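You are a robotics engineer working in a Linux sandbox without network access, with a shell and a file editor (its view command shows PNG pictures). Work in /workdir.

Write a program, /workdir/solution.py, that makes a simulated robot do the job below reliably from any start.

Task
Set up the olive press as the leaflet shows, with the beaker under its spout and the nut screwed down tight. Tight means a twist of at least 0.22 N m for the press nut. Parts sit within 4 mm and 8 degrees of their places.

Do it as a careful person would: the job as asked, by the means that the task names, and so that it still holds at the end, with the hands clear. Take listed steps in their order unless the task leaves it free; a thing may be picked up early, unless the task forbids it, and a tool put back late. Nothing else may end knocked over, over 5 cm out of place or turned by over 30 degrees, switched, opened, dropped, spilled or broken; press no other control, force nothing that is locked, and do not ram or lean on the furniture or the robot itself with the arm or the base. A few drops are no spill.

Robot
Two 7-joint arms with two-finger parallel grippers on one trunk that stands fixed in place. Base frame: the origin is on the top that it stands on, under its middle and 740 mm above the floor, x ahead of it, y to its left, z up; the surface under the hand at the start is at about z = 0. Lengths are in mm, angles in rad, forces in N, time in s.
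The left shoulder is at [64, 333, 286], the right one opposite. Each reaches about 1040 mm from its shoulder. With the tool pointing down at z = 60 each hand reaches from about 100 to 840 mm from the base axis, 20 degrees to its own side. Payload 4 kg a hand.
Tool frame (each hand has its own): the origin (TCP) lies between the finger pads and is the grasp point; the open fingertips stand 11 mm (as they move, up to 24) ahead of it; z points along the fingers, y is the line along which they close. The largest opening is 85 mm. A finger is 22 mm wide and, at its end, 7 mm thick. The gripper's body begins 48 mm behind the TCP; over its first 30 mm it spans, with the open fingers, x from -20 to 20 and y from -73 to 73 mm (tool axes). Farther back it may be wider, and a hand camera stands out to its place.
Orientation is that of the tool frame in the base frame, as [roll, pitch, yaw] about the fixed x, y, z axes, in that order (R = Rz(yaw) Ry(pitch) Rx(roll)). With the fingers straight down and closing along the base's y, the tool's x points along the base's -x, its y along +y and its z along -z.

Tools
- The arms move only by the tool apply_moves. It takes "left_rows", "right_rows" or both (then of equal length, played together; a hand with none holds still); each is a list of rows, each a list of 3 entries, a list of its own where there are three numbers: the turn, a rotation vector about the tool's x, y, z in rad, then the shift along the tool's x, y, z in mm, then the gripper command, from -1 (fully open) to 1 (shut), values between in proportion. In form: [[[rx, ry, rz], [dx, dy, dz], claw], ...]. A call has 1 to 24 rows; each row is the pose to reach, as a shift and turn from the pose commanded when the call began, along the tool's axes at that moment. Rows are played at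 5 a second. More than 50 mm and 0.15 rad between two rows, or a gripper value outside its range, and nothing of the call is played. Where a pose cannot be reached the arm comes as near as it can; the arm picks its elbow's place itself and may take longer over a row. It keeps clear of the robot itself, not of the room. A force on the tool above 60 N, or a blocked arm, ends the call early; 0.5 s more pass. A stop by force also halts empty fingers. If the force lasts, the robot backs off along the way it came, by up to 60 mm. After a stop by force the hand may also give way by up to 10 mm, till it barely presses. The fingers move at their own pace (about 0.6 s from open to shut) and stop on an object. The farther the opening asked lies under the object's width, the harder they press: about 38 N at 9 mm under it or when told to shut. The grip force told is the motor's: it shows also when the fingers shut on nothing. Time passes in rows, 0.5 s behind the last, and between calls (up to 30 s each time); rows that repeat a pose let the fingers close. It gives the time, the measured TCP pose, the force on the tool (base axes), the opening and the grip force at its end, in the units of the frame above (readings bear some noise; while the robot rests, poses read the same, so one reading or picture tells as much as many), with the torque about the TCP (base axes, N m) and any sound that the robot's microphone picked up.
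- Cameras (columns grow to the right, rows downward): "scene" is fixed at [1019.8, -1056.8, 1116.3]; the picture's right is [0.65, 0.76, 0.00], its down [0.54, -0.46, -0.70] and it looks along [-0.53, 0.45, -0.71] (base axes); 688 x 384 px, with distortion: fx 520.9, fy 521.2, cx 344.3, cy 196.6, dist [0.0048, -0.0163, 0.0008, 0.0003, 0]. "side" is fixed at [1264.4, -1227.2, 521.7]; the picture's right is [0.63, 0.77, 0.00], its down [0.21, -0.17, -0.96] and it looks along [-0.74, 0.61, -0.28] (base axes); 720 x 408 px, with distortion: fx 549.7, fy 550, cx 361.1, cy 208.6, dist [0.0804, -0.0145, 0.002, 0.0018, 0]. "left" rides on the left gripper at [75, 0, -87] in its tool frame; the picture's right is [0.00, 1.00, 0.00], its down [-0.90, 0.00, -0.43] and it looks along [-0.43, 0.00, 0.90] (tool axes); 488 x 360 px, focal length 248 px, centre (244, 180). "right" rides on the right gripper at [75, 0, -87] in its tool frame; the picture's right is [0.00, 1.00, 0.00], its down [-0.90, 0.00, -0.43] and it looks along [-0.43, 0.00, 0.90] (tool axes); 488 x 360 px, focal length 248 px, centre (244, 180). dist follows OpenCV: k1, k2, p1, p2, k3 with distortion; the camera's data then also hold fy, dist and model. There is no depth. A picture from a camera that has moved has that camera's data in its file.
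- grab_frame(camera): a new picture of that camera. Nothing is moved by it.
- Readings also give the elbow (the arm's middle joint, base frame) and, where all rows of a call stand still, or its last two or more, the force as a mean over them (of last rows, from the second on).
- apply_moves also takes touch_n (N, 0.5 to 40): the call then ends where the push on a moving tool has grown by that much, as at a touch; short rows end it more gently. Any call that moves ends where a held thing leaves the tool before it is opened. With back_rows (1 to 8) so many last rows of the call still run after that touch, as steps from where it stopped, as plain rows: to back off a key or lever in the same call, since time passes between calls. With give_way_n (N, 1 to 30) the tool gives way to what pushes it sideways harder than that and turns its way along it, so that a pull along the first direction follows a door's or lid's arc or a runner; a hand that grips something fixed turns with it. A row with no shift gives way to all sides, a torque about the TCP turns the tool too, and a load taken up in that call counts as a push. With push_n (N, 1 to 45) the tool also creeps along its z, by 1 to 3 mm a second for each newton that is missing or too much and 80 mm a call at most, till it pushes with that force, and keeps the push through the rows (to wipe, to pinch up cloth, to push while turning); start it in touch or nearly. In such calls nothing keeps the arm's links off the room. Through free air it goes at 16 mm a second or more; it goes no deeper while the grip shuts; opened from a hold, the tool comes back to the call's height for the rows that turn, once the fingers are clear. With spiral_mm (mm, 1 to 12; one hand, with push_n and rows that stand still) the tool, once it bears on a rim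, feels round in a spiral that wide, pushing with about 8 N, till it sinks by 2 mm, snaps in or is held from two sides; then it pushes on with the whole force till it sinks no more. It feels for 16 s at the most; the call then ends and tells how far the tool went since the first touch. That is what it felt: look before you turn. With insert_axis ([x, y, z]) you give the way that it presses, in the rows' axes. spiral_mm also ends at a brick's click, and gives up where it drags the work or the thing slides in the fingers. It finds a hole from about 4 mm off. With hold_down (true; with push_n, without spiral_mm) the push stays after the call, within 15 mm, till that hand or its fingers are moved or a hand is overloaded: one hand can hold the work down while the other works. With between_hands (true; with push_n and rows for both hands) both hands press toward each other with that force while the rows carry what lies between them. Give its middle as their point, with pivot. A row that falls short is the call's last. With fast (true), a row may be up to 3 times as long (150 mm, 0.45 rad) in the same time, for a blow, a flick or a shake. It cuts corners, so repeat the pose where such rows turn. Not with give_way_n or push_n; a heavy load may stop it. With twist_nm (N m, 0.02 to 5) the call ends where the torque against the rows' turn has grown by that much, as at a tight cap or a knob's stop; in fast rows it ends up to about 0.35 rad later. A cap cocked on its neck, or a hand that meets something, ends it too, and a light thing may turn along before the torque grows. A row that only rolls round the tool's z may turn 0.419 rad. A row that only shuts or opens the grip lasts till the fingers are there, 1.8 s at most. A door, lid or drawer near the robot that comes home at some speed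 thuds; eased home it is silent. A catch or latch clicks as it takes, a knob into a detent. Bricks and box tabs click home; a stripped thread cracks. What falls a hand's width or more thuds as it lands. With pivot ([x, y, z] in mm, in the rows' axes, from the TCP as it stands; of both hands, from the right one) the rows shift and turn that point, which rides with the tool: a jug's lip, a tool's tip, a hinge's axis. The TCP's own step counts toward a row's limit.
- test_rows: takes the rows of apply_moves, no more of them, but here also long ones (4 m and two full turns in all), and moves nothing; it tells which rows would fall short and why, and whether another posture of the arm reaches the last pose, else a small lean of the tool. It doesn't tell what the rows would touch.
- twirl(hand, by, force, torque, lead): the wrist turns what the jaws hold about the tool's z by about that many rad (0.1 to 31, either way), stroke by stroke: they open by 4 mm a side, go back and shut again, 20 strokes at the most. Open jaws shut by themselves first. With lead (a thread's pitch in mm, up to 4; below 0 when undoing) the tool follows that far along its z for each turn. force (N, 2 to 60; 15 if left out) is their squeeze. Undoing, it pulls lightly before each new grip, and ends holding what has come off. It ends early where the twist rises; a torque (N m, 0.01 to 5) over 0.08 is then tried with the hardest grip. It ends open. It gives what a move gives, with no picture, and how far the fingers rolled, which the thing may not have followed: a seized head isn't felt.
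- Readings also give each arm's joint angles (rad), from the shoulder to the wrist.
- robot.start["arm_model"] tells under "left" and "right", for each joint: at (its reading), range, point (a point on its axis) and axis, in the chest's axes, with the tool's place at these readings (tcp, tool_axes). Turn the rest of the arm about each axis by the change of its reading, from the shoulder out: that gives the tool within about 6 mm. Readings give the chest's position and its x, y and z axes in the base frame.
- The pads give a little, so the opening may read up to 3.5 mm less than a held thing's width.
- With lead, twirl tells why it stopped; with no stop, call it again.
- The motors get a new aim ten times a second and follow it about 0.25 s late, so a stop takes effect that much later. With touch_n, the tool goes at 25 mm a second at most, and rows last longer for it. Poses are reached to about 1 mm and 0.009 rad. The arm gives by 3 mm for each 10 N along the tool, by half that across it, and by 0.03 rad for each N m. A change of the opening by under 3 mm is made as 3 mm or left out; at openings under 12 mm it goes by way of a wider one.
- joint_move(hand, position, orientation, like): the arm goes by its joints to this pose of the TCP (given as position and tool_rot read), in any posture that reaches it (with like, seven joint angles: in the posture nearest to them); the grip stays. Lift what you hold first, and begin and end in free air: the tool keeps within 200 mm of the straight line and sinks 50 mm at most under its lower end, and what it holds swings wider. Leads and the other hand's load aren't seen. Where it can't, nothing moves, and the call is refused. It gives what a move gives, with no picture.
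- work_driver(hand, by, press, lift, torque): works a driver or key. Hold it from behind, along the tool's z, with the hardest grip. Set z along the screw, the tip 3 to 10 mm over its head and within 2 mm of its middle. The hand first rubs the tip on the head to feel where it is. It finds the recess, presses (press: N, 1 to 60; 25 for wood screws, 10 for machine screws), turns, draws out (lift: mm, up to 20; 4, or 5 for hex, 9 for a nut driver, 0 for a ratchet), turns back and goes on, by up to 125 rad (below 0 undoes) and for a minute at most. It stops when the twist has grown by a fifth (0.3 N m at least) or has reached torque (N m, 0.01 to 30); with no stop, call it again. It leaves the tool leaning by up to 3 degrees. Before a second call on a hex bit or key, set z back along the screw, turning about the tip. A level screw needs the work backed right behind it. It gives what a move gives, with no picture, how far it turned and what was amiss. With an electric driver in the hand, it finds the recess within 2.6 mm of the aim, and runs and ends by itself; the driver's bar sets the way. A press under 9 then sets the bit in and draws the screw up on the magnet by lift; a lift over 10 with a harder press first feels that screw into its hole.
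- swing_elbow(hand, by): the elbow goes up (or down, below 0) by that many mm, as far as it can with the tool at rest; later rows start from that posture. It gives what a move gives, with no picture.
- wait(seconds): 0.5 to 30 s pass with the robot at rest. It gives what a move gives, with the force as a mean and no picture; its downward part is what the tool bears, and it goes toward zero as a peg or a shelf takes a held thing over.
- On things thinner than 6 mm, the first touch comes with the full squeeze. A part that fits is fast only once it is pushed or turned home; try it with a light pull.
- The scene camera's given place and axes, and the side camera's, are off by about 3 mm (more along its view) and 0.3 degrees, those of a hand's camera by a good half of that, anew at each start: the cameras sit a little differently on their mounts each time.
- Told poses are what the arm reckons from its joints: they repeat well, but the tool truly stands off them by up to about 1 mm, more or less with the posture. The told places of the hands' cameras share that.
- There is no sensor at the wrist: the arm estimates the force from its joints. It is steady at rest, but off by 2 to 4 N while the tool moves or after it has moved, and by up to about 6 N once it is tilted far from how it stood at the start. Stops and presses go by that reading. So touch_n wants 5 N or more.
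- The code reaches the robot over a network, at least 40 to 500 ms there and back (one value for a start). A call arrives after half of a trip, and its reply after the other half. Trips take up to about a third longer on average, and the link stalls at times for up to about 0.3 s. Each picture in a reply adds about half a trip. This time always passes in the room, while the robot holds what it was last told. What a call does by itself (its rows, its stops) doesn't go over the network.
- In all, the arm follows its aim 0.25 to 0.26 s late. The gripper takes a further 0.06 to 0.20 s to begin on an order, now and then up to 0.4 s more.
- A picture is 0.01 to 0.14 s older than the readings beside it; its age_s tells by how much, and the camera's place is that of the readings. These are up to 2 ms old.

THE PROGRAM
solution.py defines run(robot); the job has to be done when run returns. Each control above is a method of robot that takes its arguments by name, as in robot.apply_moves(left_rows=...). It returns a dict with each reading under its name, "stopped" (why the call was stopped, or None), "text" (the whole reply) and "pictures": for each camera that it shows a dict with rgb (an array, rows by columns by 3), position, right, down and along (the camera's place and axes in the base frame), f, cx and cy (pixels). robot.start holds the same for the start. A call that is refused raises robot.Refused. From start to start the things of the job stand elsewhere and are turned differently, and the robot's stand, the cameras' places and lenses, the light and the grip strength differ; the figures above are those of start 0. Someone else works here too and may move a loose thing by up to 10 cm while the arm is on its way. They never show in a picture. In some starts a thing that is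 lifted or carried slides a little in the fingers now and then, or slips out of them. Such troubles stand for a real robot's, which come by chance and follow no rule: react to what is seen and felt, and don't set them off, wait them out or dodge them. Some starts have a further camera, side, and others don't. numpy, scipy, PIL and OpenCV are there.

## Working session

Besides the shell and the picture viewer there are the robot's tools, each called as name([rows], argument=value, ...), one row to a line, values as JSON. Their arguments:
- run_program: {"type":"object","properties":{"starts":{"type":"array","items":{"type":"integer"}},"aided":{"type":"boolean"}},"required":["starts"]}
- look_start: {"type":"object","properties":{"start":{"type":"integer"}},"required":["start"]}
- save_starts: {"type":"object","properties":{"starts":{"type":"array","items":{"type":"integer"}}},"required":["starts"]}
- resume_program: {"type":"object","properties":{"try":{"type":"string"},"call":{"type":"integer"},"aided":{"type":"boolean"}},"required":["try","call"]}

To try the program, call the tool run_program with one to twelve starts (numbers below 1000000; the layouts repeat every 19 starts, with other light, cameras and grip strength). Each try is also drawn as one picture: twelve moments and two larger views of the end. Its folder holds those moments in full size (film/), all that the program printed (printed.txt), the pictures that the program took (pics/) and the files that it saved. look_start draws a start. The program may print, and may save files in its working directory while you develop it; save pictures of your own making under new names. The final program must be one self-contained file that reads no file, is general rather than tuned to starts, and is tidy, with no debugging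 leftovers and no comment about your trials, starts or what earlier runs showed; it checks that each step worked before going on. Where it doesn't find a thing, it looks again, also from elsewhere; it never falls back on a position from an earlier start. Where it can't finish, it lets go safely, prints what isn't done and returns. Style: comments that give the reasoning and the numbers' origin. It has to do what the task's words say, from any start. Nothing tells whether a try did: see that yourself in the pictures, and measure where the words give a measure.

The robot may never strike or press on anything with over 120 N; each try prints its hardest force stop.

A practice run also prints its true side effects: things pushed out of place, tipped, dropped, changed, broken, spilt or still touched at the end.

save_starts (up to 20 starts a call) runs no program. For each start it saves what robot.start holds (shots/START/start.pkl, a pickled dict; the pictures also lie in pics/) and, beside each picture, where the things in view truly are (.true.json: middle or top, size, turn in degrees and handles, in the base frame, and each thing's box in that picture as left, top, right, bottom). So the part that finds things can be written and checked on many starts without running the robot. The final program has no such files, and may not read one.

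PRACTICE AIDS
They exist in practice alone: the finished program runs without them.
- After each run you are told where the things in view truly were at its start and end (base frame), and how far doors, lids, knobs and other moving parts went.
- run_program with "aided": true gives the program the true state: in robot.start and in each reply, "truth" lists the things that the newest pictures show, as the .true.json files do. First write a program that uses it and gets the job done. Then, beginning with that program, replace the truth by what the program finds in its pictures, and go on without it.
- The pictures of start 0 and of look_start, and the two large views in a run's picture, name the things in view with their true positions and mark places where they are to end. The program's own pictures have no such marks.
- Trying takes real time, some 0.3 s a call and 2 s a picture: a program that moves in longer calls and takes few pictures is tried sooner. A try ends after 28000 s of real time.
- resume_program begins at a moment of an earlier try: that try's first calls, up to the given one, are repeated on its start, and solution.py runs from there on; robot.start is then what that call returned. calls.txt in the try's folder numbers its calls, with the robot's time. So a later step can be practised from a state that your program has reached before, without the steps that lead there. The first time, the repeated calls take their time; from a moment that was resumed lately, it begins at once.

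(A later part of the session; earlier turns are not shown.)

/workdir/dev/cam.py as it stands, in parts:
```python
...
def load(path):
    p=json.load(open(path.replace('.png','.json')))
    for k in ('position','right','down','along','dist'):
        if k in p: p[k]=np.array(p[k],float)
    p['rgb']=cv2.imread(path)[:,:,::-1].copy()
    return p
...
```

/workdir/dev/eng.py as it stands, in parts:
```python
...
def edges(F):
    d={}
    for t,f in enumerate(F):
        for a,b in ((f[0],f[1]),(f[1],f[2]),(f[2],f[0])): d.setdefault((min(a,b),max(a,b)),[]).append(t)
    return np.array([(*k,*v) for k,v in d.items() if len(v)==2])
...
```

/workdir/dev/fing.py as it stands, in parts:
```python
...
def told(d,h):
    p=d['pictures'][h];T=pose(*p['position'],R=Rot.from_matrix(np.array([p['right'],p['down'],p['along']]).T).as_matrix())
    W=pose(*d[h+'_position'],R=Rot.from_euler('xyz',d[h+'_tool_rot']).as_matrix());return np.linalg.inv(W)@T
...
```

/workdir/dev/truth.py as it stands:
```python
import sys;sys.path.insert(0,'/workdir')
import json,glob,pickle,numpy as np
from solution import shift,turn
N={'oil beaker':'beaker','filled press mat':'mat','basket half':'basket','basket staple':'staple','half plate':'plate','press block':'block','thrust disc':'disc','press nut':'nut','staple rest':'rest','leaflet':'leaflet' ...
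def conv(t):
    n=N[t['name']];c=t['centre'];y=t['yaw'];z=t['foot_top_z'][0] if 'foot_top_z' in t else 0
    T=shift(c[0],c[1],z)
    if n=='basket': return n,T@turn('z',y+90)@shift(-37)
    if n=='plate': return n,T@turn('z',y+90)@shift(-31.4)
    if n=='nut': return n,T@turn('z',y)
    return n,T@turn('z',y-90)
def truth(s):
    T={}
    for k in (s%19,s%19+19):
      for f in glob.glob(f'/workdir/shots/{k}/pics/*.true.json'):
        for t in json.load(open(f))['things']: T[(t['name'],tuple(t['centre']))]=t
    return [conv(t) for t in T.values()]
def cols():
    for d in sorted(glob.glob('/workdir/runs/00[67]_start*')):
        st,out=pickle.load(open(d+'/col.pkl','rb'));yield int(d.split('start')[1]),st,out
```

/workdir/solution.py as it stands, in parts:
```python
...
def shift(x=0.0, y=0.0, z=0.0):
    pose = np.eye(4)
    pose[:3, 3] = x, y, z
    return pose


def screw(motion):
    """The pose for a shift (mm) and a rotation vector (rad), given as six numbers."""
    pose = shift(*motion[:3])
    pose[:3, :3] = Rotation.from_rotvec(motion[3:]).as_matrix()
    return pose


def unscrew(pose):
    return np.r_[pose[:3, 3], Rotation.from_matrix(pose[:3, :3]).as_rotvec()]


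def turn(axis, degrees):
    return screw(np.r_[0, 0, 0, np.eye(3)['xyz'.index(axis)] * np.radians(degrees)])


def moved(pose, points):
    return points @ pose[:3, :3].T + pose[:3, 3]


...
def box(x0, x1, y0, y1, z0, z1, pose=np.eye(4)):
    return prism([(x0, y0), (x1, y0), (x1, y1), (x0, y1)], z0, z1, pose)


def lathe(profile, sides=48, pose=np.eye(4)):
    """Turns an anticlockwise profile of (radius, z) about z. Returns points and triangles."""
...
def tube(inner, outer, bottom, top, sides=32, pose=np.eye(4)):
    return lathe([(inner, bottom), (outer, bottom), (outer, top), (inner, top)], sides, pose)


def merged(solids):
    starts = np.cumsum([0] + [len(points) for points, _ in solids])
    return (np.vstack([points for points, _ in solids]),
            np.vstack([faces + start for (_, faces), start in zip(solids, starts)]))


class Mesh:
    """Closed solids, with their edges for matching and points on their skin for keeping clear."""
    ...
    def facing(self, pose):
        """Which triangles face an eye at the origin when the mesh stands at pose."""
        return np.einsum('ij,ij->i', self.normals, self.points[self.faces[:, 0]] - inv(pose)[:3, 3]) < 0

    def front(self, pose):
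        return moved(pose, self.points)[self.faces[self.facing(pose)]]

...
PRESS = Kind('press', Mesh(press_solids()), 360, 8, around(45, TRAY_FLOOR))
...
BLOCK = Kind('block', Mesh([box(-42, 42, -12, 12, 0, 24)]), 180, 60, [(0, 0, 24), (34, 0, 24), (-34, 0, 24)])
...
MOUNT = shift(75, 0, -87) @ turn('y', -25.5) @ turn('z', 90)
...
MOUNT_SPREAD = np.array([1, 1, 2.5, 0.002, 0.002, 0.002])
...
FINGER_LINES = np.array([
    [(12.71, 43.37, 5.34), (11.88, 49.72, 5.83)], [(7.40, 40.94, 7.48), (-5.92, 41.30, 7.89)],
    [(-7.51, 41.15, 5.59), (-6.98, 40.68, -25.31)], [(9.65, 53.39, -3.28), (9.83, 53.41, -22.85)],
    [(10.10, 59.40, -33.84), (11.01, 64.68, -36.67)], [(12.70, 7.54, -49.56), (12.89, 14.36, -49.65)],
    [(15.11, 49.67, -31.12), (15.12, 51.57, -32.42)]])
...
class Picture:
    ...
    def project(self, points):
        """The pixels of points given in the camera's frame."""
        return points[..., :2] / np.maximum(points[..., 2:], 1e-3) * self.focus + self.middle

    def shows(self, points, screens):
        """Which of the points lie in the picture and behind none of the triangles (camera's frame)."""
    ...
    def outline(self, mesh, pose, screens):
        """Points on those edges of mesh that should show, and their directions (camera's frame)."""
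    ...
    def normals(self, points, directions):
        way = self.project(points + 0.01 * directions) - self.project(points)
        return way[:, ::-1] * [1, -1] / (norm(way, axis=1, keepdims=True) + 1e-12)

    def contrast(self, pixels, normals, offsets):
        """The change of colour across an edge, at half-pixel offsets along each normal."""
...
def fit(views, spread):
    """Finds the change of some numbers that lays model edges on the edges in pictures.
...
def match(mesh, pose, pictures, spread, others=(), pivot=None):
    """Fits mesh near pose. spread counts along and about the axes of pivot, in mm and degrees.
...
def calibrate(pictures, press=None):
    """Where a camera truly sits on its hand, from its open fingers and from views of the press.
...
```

```bash
cd /workdir/dev; export OMP_NUM_THREADS=1 OPENBLAS_NUM_THREADS=1; (python3 t_det.py 0 1 2 4 6 >/dev/null & python3 t_det.py 9 12 13 15 18 > /dev/null; wait); cat > t_det2.py <<'E'
import pickle,glob,numpy as np,collections
np.set_printoptions(suppress=True,precision=2,linewidth=170)
R=sum([pickle.load(open(f,'rb')) for f in glob.glob('det*.pkl')],[])
for n in 'press leaflet beaker mat basket plate block disc nut rest'.split():
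    r=[x for x in R if x[2]==n]
    if n in('press','leaflet'):
        for s in sorted({x[0] for x in R}):
            q=sorted([x for x in r if x[0]==s],key=lambda x:-x[10]*x[7]-x[5]*.01)[:2]
            print(n,s,[(x[3][:2,3].round().tolist(),round(np.degrees(np.arctan2(x[3][1,0],x[3][0,0]))),np.round([x[4],x[5],x[7],x[8],x[9],x[10]],2).tolist()) for x in q])
        continue
    T=collections.defaultdict(list);F=[]
    for x in r:
        if x[8]<.6 or x[7]<.6: continue
        (T[(x[0],x[12])] if x[9]<6 else F).append(x)
    b=np.array([max([(x[10],x[5],x[4],x[7],x[9]) for x in v]) for v in T.values()])
    print(n,len(T),'true: multi',np.percentile(b[:,0],[0,10,50]),'single',np.percentile(b[:,1],[0,10,50]),'score',np.percentile(b[:,2],[0,10,50]),'col',b[:,3].min().round(2),'d',b[:,4].max().round(1))
    F.sort(key=lambda x:-x[10])
    print('    false',len(F),[(x[0],x[3][:2,3].round().tolist(),round(x[9]),np.round([x[4],x[5],x[10]],2).tolist()) for x in F[:4]])
E
python3 t_det2.py
```

```text
press 0 [([243.0, -300.0], 0, [1.16, 0.86, 1.0, 0.9, -1.0, 0.77]), ([244.0, -296.0], 0, [0.85, 0.88, 1.0, 0.26, -1.0, 0.77])]
press 1 [([244.0, -300.0], 0, [1.12, 0.84, 1.0, 0.91, -1.0, 0.76]), ([244.0, -302.0], 0, [0.57, 0.85, 1.0, 0.34, -1.0, 0.75])]
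press 2 [([244.0, -299.0], 0, [0.52, 0.89, 1.0, 0.33, -1.0, 0.84]), ([244.0, -300.0], 0, [1.16, 0.83, 1.0, 0.9, -1.0, 0.84])]
press 4 [([243.0, -300.0], 0, [1.15, 0.84, 1.0, 0.91, -1.0, 0.75]), ([246.0, -300.0], 0, [0.58, 0.75, 1.0, 0.35, -1.0, 0.74])]
press 6 [([245.0, -300.0], 0, [0.55, 0.89, 1.0, 0.34, -1.0, 0.73]), ([244.0, -300.0], 0, [1.16, 0.76, 1.0, 0.9, -1.0, 0.73])]
press 8 [([244.0, -350.0], 0, [1.31, 0.72, 1.0, 1.0, -1.0, 0.66]), ([247.0, -350.0], 103, [0.96, 0.51, 1.0, 0.55, -1.0, 0.42])]
press 9 [([244.0, -351.0], 0, [1.42, 0.84, 1.0, 1.0, -1.0, 0.83]), ([242.0, -349.0], 1, [0.94, 0.9, 0.75, 0.52, -1.0, 0.85])]
press 12 [([245.0, -300.0], 0, [0.52, 0.86, 1.0, 0.34, -1.0, 0.84]), ([244.0, -300.0], 0, [1.16, 0.87, 1.0, 0.91, -1.0, 0.84])]
press 13 [([245.0, -300.0], 0, [1.16, 0.82, 1.0, 0.91, -1.0, 0.82]), ([244.0, -298.0], 0, [0.54, 0.8, 1.0, 0.35, -1.0, 0.82])]
press 15 [([244.0, -299.0], 0, [1.21, 0.85, 1.0, 0.91, -1.0, 0.8]), ([245.0, -301.0], 0, [0.57, 0.89, 1.0, 0.34, -1.0, 0.79])]
press 18 [([246.0, -350.0], 0, [1.28, 0.72, 1.0, 1.0, -1.0, 0.72]), ([252.0, -354.0], 90, [0.98, 0.63, 1.0, 0.42, -1.0, 0.42])]
leaflet 0 [([249.0, -331.0], -171, [0.67, 0.54, 1.0, 0.22, -1.0, 0.35]), ([437.0, -441.0], -1, [0.84, 0.47, 0.63, 0.46, -1.0, 0.37])]
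leaflet 1 [([99.0, -657.0], -9, [0.87, 0.92, 1.0, 0.32, -1.0, 0.73]), ([100.0, -656.0], -9, [0.84, 0.85, 1.0, 0.39, -1.0, 0.7])]
leaflet 2 [([104.0, -644.0], 8, [0.57, 0.92, 0.73, 0.21, -1.0, 0.74]), ([-7.0, -657.0], 163, [0.54, 0.47, 0.75, 0.2, -1.0, 0.38])]
leaflet 4 [([209.0, -338.0], -158, [0.61, 0.46, 1.0, 0.29, -1.0, 0.33]), ([233.0, -332.0], -167, [0.69, 0.51, 1.0, 0.31, -1.0, 0.32])]
leaflet 6 [([82.0, -681.0], -9, [0.69, 0.75, 0.85, 0.36, -1.0, 0.71]), ([-6.0, -26.0], -142, [0.6, 0.39, 0.92, 0.04, -1.0, 0.0])]
leaflet 8 [([194.0, -216.0], -140, [0.57, 0.46, 0.53, 0.56, -1.0, 0.17]), ([113.0, 191.0], 49, [0.62, 0.36, 0.33, 0.08, -1.0, 0.0])]
leaflet 9 [([324.0, -179.0], 19, [0.78, 0.54, 1.0, 0.0, 539.52, 0.32]), ([429.0, -175.0], 2, [0.84, 0.61, 1.0, 0.05, 602.32, 0.3])]
leaflet 12 [([129.0, -725.0], -2, [0.67, 0.93, 0.94, 0.58, -1.0, 0.84]), ([418.0, -152.0], 5, [0.65, 0.61, 0.65, 0.03, -1.0, 0.21])]
leaflet 13 [([120.0, -674.0], -2, [0.65, 0.92, 1.0, 0.63, 2.29, 0.79]), ([108.0, -677.0], -6, [0.61, 0.67, 0.88, 0.34, 14.01, 0.53])]
leaflet 15 [([30.0, -647.0], -12, [0.85, 0.91, 1.0, 0.53, -1.0, 0.83]), ([310.0, -192.0], 74, [0.54, 0.45, 0.43, 0.04, -1.0, 0.22])]
leaflet 18 [([69.0, -689.0], -6, [0.57, 0.71, 0.6, 0.34, 7.78, 0.63]), ([403.0, 51.0], 180, [0.57, 0.45, 1.0, 0.39, 808.32, 0.2])]
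beaker 12 true: multi [0.75 0.86 0.92] single [0.88 0.9  0.93] score [0.97 1.19 1.43] col 0.61 d 2.2
    false 60 [(4, [190.0, -728.0], 7, [0.9, 0.8, 0.71]), (12, [45.0, -547.0], 225, [0.57, 0.68, 0.68]), (15, [-32.0, -447.0], 359, [0.73, 0.81, 0.63]), (1, [34.0, -464.0], 276, [0.74, 0.76, 0.59])]
mat 25 true: multi [0.68 0.76 0.87] single [0.66 0.78 0.89] score [1.18 1.28 1.38] col 1.0 d 1.9
    false 55 [(15, [401.0, -460.0], 20, [0.94, 0.65, 0.68]), (1, [412.0, -523.0], 20, [0.63, 0.53, 0.67]), (0, [413.0, -710.0], 7, [1.19, 0.78, 0.66]), (15, [400.0, -495.0], 18, [0.84, 0.71, 0.65])]
basket 22 true: multi [0.76 0.79 0.9 ] single [0.75 0.84 0.9 ] score [0.78 0.9  1.02] col 0.76 d 3.2
    false 82 [(12, [109.0, -522.0], 128, [0.66, 0.68, 0.64]), (9, [129.0, -478.0], 119, [0.69, 0.71, 0.61]), (12, [130.0, -529.0], 107, [0.65, 0.56, 0.6]), (1, [263.0, -530.0], 21, [0.74, 0.63, 0.59])]
plate 22 true: multi [0.72 0.81 0.9 ] single [0.76 0.8  0.94] score [0.72 0.92 1.2 ] col 0.67 d 3.1
    false 62 [(9, [288.0, -455.0], 384, [0.89, 0.79, 0.7]), (15, [301.0, -406.0], 338, [0.84, 0.59, 0.63]), (12, [324.0, -494.0], 414, [0.84, 0.69, 0.62]), (9, [-25.0, -442.0], 604, [0.95, 0.73, 0.62])]
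block 48 true: multi [0.73 0.79 0.92] single [0.7  0.82 0.97] score [1.08 1.24 1.39] col 1.0 d 2.8
    false 227 [(13, [348.0, 27.0], 12, [0.83, 0.67, 0.69]), (9, [164.0, -474.0], 309, [1.09, 0.73, 0.67]), (9, [189.0, -476.0], 302, [1.13, 0.74, 0.64]), (1, [170.0, -485.0], 367, [1.3, 0.75, 0.63])]
disc 12 true: multi [0.67 0.71 0.96] single [0.65 0.77 0.96] score [0.88 0.97 1.36] col 0.77 d 2.2
    false 11 [(12, [62.0, -544.0], 291, [0.57, 0.64, 0.67]), (9, [131.0, -335.0], 437, [0.69, 0.67, 0.53]), (1, [50.0, -465.0], 332, [0.6, 0.6, 0.52]), (6, [149.0, -289.0], 447, [0.62, 0.68, 0.46])]
nut 12 true: multi [0.76 0.79 0.92] single [0.7  0.92 0.96] score [1.13 1.14 1.19] col 1.0 d 3.0
    false 64 [(9, [-26.0, 6.0], 316, [0.78, 0.75, 0.78]), (9, [-37.0, 11.0], 326, [0.63, 0.77, 0.74]), (6, [-41.0, 9.0], 348, [0.75, 0.8, 0.74]), (0, [-42.0, 10.0], 348, [0.61, 0.72, 0.72])]
rest 11 true: multi [0.7  0.7  0.81] single [0.64 0.64 0.84] score [0.65 0.66 0.76] col 0.75 d 2.5
    false 86 [(12, [85.0, -554.0], 219, [0.69, 0.76, 0.69]), (1, [292.0, -483.0], 12, [0.75, 0.64, 0.67]), (12, [78.0, -549.0], 225, [0.72, 0.72, 0.66]), (12, [300.0, -521.0], 12, [0.76, 0.76, 0.66])]
```

```bash
cd /workdir/dev; export OMP_NUM_THREADS=1 OPENBLAS_NUM_THREADS=1; cat > t_cal.py <<'E'
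from truth import *
from solution import *
import solution as S
np.set_printoptions(suppress=True,precision=1,linewidth=190)
k=np.r_[1,1,1,1e3,1e3,1e3];A=[]
def camT(p):
    T=shift(*p['position']);T[:3,:3]=Rotation.from_matrix(np.array([p['right'],p['down'],p['along']]).T).as_matrix();return T
for s,st,out in cols():
    if s==0: continue
    for a in ('right','left'):
        O=[o for o in out if o['arm']==a]
        row=[]
        for mode in (0,1):
            tool=lambda o:o['tool'] if mode==0 else camT(o['shot'])@inv(MOUNT)
            Mf,_,sh=calibrate([Picture(o['shot'],tool(o),MOUNT,85.3) for o in O])
            P=[Picture(o['shot'],tool(o),Mf,85.3) for o in O]
            T,_,_=match(PRESS.mesh,shift(244,-350 if s in(8,9,18) else -300),P,[2,2,1,.1,.1,1])
            mount=lambda c:Mf@screw(c[:6])
            view=lambda p:(p,lambda c:inv(p.tool@mount(c))@T@screw(c[6:]),lambda at:p.outline(PRESS.mesh,at,[]))
            c,sh,n=fit([view(p) for p in P],np.r_[1,1,1,.004,.004,.004,1,1,1,.002,.002,.02])
            row.append((c[:6]*k,unscrew(T@screw(c[6:]))*k,round(sh,3)))
        print(s,a[0],*row[0],'|',*row[1]);A.append(np.r_[row[0][0],row[0][1],row[0][2]*100,row[1][0],row[1][1],row[1][2]*100])
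A=np.array(A);A[:,[7,20]]=(A[:,[7,20]]+25)%50-25
for i in (0,1): print(A[i::2].mean(0));print(A[i::2].std(0))
E
python3 t_cal.py
```

```text
1 r [-0.7  0.8 -0.6  4.2  2.4  1.3] [ 244.9 -300.2   -0.7   -2.2    1.3   -1.1] 0.889 | [-0.5  0.4 -1.   3.7  1.1  1.9] [ 244.4 -300.2   -1.    -1.5    0.4   -0.4] 0.897
1 l [ 0.8 -0.7  0.6 -0.8 -3.  -1.6] [ 243.9 -300.9   -2.2    1.6    3.2   -0.1] 0.899 | [ 0.8 -1.   1.2 -0.  -3.   0.5] [ 244.5 -301.2   -2.     1.5    1.9    0.7] 0.895
12 r [-0.3  0.7 -0.8  4.3  0.8  0.4] [ 244.7 -300.3   -0.5   -3.1    1.8    2.4] 0.909 | [-0.5  1.  -0.6  5.   1.2  0.7] [ 243.1 -299.5   -1.    -2.3    4.1    1.4] 0.907
12 l [-0.2 -0.2 -1.3  0.4 -0.6  1.6] [ 244.7 -300.2    0.     0.4    1.4   -2.7] 0.911 | [-0.1 -0.5 -0.7  0.2  0.1 -0.5] [ 243.8 -299.8   -0.     1.5    3.8   -1. ] 0.918
13 r [-0.4  0.5 -0.2  2.2  0.3  1.1] [ 245.  -299.9   -1.4   -2.     1.7    1.8] 0.858 | [-0.3  0.4 -0.1  1.6  0.3  1.3] [ 245.8 -299.8   -1.7   -1.5    1.7    1. ] 0.863
13 l [ 0.   0.2 -2.4 -0.8 -0.6  0.3] [ 244.3 -297.5   -0.6    5.4    1.3   -1.4] 0.843 | [ 0.   0.4 -2.  -0.8  0.1 -0.9] [ 244.5 -297.4   -0.1    5.9    1.5   -1.6] 0.843
15 r [-0.6  0.6 -0.3  3.7  3.3 -1.5] [ 244.5 -300.2   -0.9   -2.4    2.7    2.5] 0.897 | [-0.6  0.6 -0.3  3.1  2.4  0.3] [ 244.7 -299.8   -1.3   -3.5    3.7    1.5] 0.901
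15 l [ 0.1 -0.4 -1.5 -2.2 -0.7 -0.3] [ 245.  -300.    -0.1    0.6    0.9   -1.6] 0.913 | [-0.1 -0.8 -0.4 -2.2 -0.7  0.5] [ 244.5 -300.4   -0.2   -0.     2.8   -0.5] 0.913
18 r [-0.6 -0.2 -0.3 -0.8  2.3  1.2] [ 244.8 -350.    -2.    -2.     3.     1.3] 0.777 | [-0.5 -0.4 -0.  -2.2  0.9  2.1] [ 245.6 -349.8   -2.6   -2.6    2.6    1.3] 0.773
18 l [ 0.4  0.  -1.9  0.5 -1.6  2.4] [ 245.3 -350.2    0.6    0.9    0.5   -4. ] 0.9 | [ 0.2 -0.2 -1.4 -0.4 -1.9  3.6] [ 245.7 -350.7    1.5   -0.1   -0.3   -3.3] 0.893
2 r [-0.4  0.4 -0.6  3.1  1.5  1. ] [ 244.7 -299.9   -1.    -1.8    1.6    1.6] 0.875 | [-0.6  0.5 -0.4  3.2  2.1  0.3] [ 246.  -299.9   -1.3   -2.2    1.     1.6] 0.875
2 l [ 0.6 -0.7  0.8  1.5 -0.7 -2.2] [ 244.3 -299.8   -3.2    4.3    2.5    0.2] 0.929 | [ 0.4 -0.8  0.9  1.6  0.7 -2.2] [ 244.6 -300.    -2.3    3.     1.9    0.7] 0.925
4 r [-0.4  1.  -0.2  4.5 -0.1  2.7] [ 244.7 -300.5   -1.6   -3.8    2.3    2.6] 0.859 | [-0.4  1.  -0.2  3.8  0.2  2.1] [ 244.9 -301.2   -1.8   -4.2    2.8    2.8] 0.859
4 l [ 0.7 -1.2  0.7 -1.1  1.  -2.1] [ 245.2 -300.9   -3.6    2.2    1.4    1.9] 0.807 | [ 0.4 -1.   0.7 -1.5  1.3 -3. ] [ 245.1 -300.9   -2.6    2.     1.6    2.1] 0.807
6 r [-0.4  0.6 -0.1  2.3  1.2  1.4] [ 244.7 -300.3   -2.3   -1.9    3.1   -1.3] 0.765 | [-0.4  0.8  0.1  2.   1.4  2.2] [ 243.7 -300.2   -2.7   -2.8    4.2   -1.3] 0.766
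6 l [ 0.5 -1.   0.6 -1.8  0.1 -2.1] [ 244.5 -300.5   -2.4    2.8    2.3   -0.2] 0.898 | [ 0.5 -1.   0.9 -1.5 -0.1 -1.8] [ 244.5 -300.5   -1.9    2.8    1.8    0.3] 0.901
8 r [-0.5 -0.1 -0.6  1.2  1.6 -0.3] [ 245.  -350.    -1.7   -0.8    2.2    0.1] 0.755 | [-0.7  0.5 -0.5  2.4  2.5  0.3] [ 246.1 -349.5   -1.9   -0.7    1.8    0.9] 0.753
8 l [ 0.4 -0.9  0.2 -0.8 -0.6 -0.5] [ 244.5 -351.6   -2.5    0.5    1.1   -1. ] 0.904 | [ 0.4 -1.   0.8 -1.8 -0.4 -0.3] [ 244.9 -350.9   -2.4    2.2    0.4   -0.5] 0.894
9 r [-0.1  0.2 -0.6  1.9 -1.3  3.4] [ 244.9 -350.1   -0.8   -1.2    2.8    2. ] 0.917 | [-0.1  0.3 -0.3  1.8 -2.4  5.2] [ 245.8 -350.7   -1.2   -1.8    2.6    2.4] 0.925
9 l [-0.1 -0.  -1.4 -1.7 -0.2 -0.1] [ 246.1 -350.5   -0.2    0.2   -0.3   -1.8] 0.933 | [ 0.1 -0.5 -0.4 -2.2 -0.8  0.9] [ 246.5 -351.1   -0.1   -0.8   -0.6   -0.8] 0.935
[ -0.4   0.5  -0.4   2.7   1.2   1.1 244.8  -0.1  -1.3  -2.1   2.3   1.2  85.   -0.5   0.5  -0.3   2.4   1.    1.6 245.   -0.1  -1.7  -2.3   2.5   1.1  85.2]
[0.2 0.4 0.2 1.6 1.3 1.3 0.1 0.2 0.6 0.8 0.6 1.4 5.8 0.2 0.4 0.3 1.8 1.4 1.4 1.  0.5 0.6 1.  1.2 1.1 6.1]
[  0.3  -0.5  -0.6  -0.7  -0.7  -0.4 244.8  -0.2  -1.4   1.9   1.4  -1.1  89.4   0.3  -0.6  -0.1  -0.9  -0.5  -0.3 244.9  -0.3  -1.    1.8   1.5  -0.4  89.2]
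[0.3 0.5 1.2 1.1 1.  1.5 0.6 1.  1.4 1.7 1.  1.6 3.7 0.3 0.4 1.1 1.2 1.2 1.8 0.7 1.  1.3 1.8 1.3 1.4 3.7]
```

```bash
cd /workdir/dev; export OMP_NUM_THREADS=1 OPENBLAS_NUM_THREADS=2; cat > bundle.py <<'E'
from truth import *
from solution import *
import solution as S
np.set_printoptions(suppress=True,precision=2,linewidth=190)
k6=np.r_[1,1,1,1e3,1e3,1e3]
def camT(p):
    T=shift(*p['position']);T[:3,:3]=Rotation.from_matrix(np.array([p['right'],p['down'],p['along']]).T).as_matrix();return T
Q=dict(B0=-100,B1=185,Bw=105,Bt=15,T0=70,TR=92,T2=82.5,Tr=89,T1=76,Sr=6.8,Sc=212,Sr2=5.2,St=216,R0=29,R1=33,Rx=130,Px=114,Pw=11,P0=70,P1=78,U0=75,U1=81,Uw=6,Ut=82,Ua=55,Vx=2,Vy=68,Vw=5,Vt=80)
keys=list(Q)
def ps(q):
    q=dict(zip(keys,q));g=q.get
    tray=[(0,g('T0')),(g('TR'),g('T0')),(g('TR'),g('T2')),(g('Tr'),g('T2')),(g('Tr'),g('T1')),(0,g('T1'))]
    sp=[(0,g('T1')),(g('Sr'),g('T1')),(g('Sr'),g('Sc')),(g('Sr2'),g('St')),(0,g('St'))]
    a=g('Ua')
    return [box(g('B0'),g('B1'),-g('Bw'),g('Bw'),0,g('Bt')),lathe(tray,64),lathe(sp,16),tube(g('R0'),g('R1'),g('Bt'),g('Bt')+.1,pose=shift(g('Rx'))),box(91,g('Px'),-g('Pw'),g('Pw'),g('P0'),g('P1'))]+[box(g('U0'),g('U1'),-g('Uw'),g('Uw'),g('T1'),g('Ut'),turn('z',b)) for b in (0,a,180-a,180,180+a,-a)]+[box(-g('Vx'),g('Vx'),y-g('Vw'),y+g('Vw'),g('T1'),g('Vt')) for y in (-g('Vy'),g('Vy'))]
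def samples(mesh,pose,pic):
    one,other=mesh.facing(pose)[mesh.sides.T];E=mesh.edges[(one!=other)|one&mesh.sharp];C=moved(pose,mesh.points);E=E[(C[E][...,2]>20).all(1)]
    L=norm(np.diff(pic.project(C[E]),axis=1)[:,0],axis=1);cs=np.cumsum(L);s=np.arange(1,cs[-1],2.5);e=np.searchsorted(cs,s);t=1-(cs[e]-s)/L[e];E=E[e]
    X=C[E[:,0]]+(C[E[:,1]]-C[E[:,0]])*t[:,None];k=pic.shows(X,np.vstack([mesh.front(pose),pic.hand]));return E[k],t[k]
def search(pic,u,n,reach):
    o=np.arange(-reach-.5,reach+.6,.5);c=pic.contrast(u,n,o);b,h,a=c[:,:-2],c[:,1:-1],c[:,2:];pk=h*((h>=b)&(h>a)&(h>4));o=o[1:-1];i=np.argmax(np.sqrt(pk)*np.exp(-(o/reach)**2),1);r=np.arange(len(u))
    return o[i]+(b[r,i]-a[r,i])/(4*np.minimum(b[r,i]-2*h[r,i]+a[r,i],-1e-6)),pk[r,i]>0
x0=list(Q.values())+list(FINGER_LINES.ravel());sig=[2]*len(Q)+[3]*FINGER_LINES.size;x=list(x0);iq=np.arange(len(Q));il=len(Q)+np.arange(FINGER_LINES.size)
def new(v,p,s):
    i=len(x);x.extend(v);x0.extend(p);sig.extend(s);return np.arange(i,len(x))
V=[];cams=[];told=[]
for s,st,out in cols():
    if s==0: continue
    bl=[(T,new([0,0,0],[0,0,0],[.4,.4,.6])) for n,T in truth(s) if n=='block']
    for a in ('right','left'):
        O=[o for o in out if o['arm']==a];Mf,_,sh=calibrate([Picture(o['shot'],o['tool'],MOUNT,85.3) for o in O])
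        im=new(unscrew(inv(MOUNT)@Mf),[0]*6,MOUNT_SPREAD);cams.append(im);ia=new([0]*3,[0]*3,[.3,.3,.4])
        for o in O:
            told.append(unscrew(inv(MOUNT)@inv(o['tool'])@camT(o['shot'])))
            V.append((Picture(o['shot'],o['tool'],Mf,85.3),im,new([0]*6,[0]*6,[.25,.25,.25,7e-4,7e-4,7e-4]),ia,shift(245,-350 if s in(8,9,18) else -300),bl))
print('told mount',np.mean(told,0)*k6,np.std(told,0)*k6)
x,x0,sig=map(lambda v:np.array(v,float),(x,x0,sig));tt=np.linspace(0,1,8)
for it,reach in enumerate([2.5,2,1.5,1.5,1.5,1.5]):
    H=np.diag(1/sig**2);g=(x0-x)/sig**2;PM=Mesh(ps(x[iq]));dP=[(merged(ps(x[iq]+1e-3*e))[0]-PM.points)*1e3 for e in np.eye(len(iq))];rs=[[],[],[]]
    for pic,im,ip,ia,PT,bl in V:
        eye=lambda x:shift(*x[ia])@pic.tool@screw(x[ip])@MOUNT@screw(x[im])
        items=[]
        E,t=samples(PM,inv(eye(x))@PT,pic)
        lerp=lambda P,E,t:P[E[:,0]]+(P[E[:,1]]-P[E[:,0]])*t[:,None]
        X=lerp(PM.points,E,t);dX=np.array([lerp(d,E,t) for d in dP]);xq=x[iq].copy()
        items.append((0,lambda y,X=X,dX=dX:moved(inv(eye(y))@PT,X+np.tensordot(y[iq]-xq,dX,1)),(PM.points[E[:,1]]-PM.points[E[:,0]])@(inv(eye(x))@PT)[:3,:3].T,np.r_[iq,im,ip,ia]))
        for T,ib in bl:
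            bp=lambda y,T=T,ib=ib:inv(eye(y))@shift(y[ib[0]],y[ib[1]])@T@turn('z',y[ib[2]]);E,t=samples(BLOCK.mesh,bp(x),pic);X=lerp(BLOCK.mesh.points,E,t)
            items.append((1,lambda y,X=X,bp=bp:moved(bp(y),X),(BLOCK.mesh.points[E[:,1]]-BLOCK.mesh.points[E[:,0]])@bp(x)[:3,:3].T,np.r_[ib,im,ip,ia]))
        def fl(y):
            L=y[il].reshape(-1,2,3);L=np.vstack([L,L*[1,-1,1]]);return moved(inv(MOUNT@screw(y[im])),(L[:,None,0]*(1-tt)[:,None]+L[:,None,1]*tt[:,None]).reshape(-1,3))
        F=fl(x).reshape(-1,8,3);items.append((2,fl,np.repeat(F[:,-1]-F[:,0],8,0),np.r_[il,im]))
        for kk,f,D,ix in items:
            if len(D)<10: continue
            C=f(x);u=pic.project(C);n=pic.normals(C,D/norm(D,axis=1,keepdims=True));off,ok=search(pic,u,n,reach);ok&=(u[:,1]<356)&(u[:,0]>3)&(u[:,0]<484);J=[]
            for j in ix:
                y=x.copy();y[j]+=1e-3*sig[j];J.append(((pic.project(f(y))-u)*n).sum(1)/(1e-3*sig[j]))
            J=np.array(J);w=ok/(1+(off/(.3*reach))**2)*(.3 if kk==2 else 1);H[np.ix_(ix,ix)]+=(J*w)@J.T;g[ix]+=(J*w)@off;rs[kk]+=list(abs(off[ok]))
    x=x+np.linalg.solve(H,g);print([round(np.median(r),3) for r in rs])
print({k:round(float(v),1) for k,v in zip(keys,x[iq])});print(x[il].reshape(-1,6));C=np.array([x[c] for c in cams])*k6;print(C.mean(0),C.std(0))
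print('pic err',np.std([x[v[2]] for v in V],0)*k6,'arm',np.mean([x[v[3]] for v in V],0),np.std([x[v[3]] for v in V],0))
pickle.dump((x[il].reshape(-1,2,3),[x[c] for c in cams]),open('bundle.pkl','wb'))
E
time python3 bundle.py
```

```text
told mount [-0.06  0.02 -0.22  0.23  0.23 -0.53] [0.47 0.51 0.6  1.15 1.17 1.23]
[np.float64(0.575), np.float64(0.521), np.float64(0.203)]
[np.float64(0.395), np.float64(0.362), np.float64(0.188)]
[np.float64(0.299), np.float64(0.319), np.float64(0.176)]
[np.float64(0.24), np.float64(0.302), np.float64(0.174)]
[np.float64(0.215), np.float64(0.29), np.float64(0.176)]
[np.float64(0.206), np.float64(0.285), np.float64(0.179)]
{'B0': -99.7, 'B1': 184.6, 'Bw': 104.7, 'Bt': 14.9, 'T0': 74.8, 'TR': 91.9, 'T2': 83.0, 'Tr': 88.9, 'T1': 75.3, 'Sr': 6.8, 'Sc': 210.9, 'Sr2': 5.1, 'St': 216.5, 'R0': 29.0, 'R1': 32.9, 'Rx': 128.4, 'Px': 113.5, 'Pw': 10.5, 'P0': 67.9, 'P1': 77.0, 'U0': 74.5, 'U1': 80.5, 'Uw': 5.9, 'Ut': 82.2, 'Ua': 55.0, 'Vx': 1.9, 'Vy': 68.1, 'Vw': 5.1, 'Vt': 78.7}
[[ 12.38  43.37   5.1   11.93  49.73   5.75]
 [  7.41  41.47   7.57  -5.92  41.59   7.55]
 [ -7.43  41.29   5.59  -7.19  40.95 -25.31]
 [  9.84  53.59  -3.28   9.99  53.68 -22.85]
 [ 10.07  59.18 -34.31  10.68  64.58 -36.94]
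 [ 12.91   7.52 -50.58  13.07  14.34 -50.65]
 [ 14.74  49.76 -31.12  15.09  51.38 -32.63]]
[-0.41 -0.11 -0.94 -0.27 -0.21 -0.15] [1.22 0.99 2.06 2.03 1.51 1.93]
pic err [0.13 0.12 0.09 0.39 0.38 0.31] arm [-0.1  -0.07  0.09] [0.27 0.35 0.28]
real	0m15.500s
user	0m30.303s
sys	0m0.371s
```

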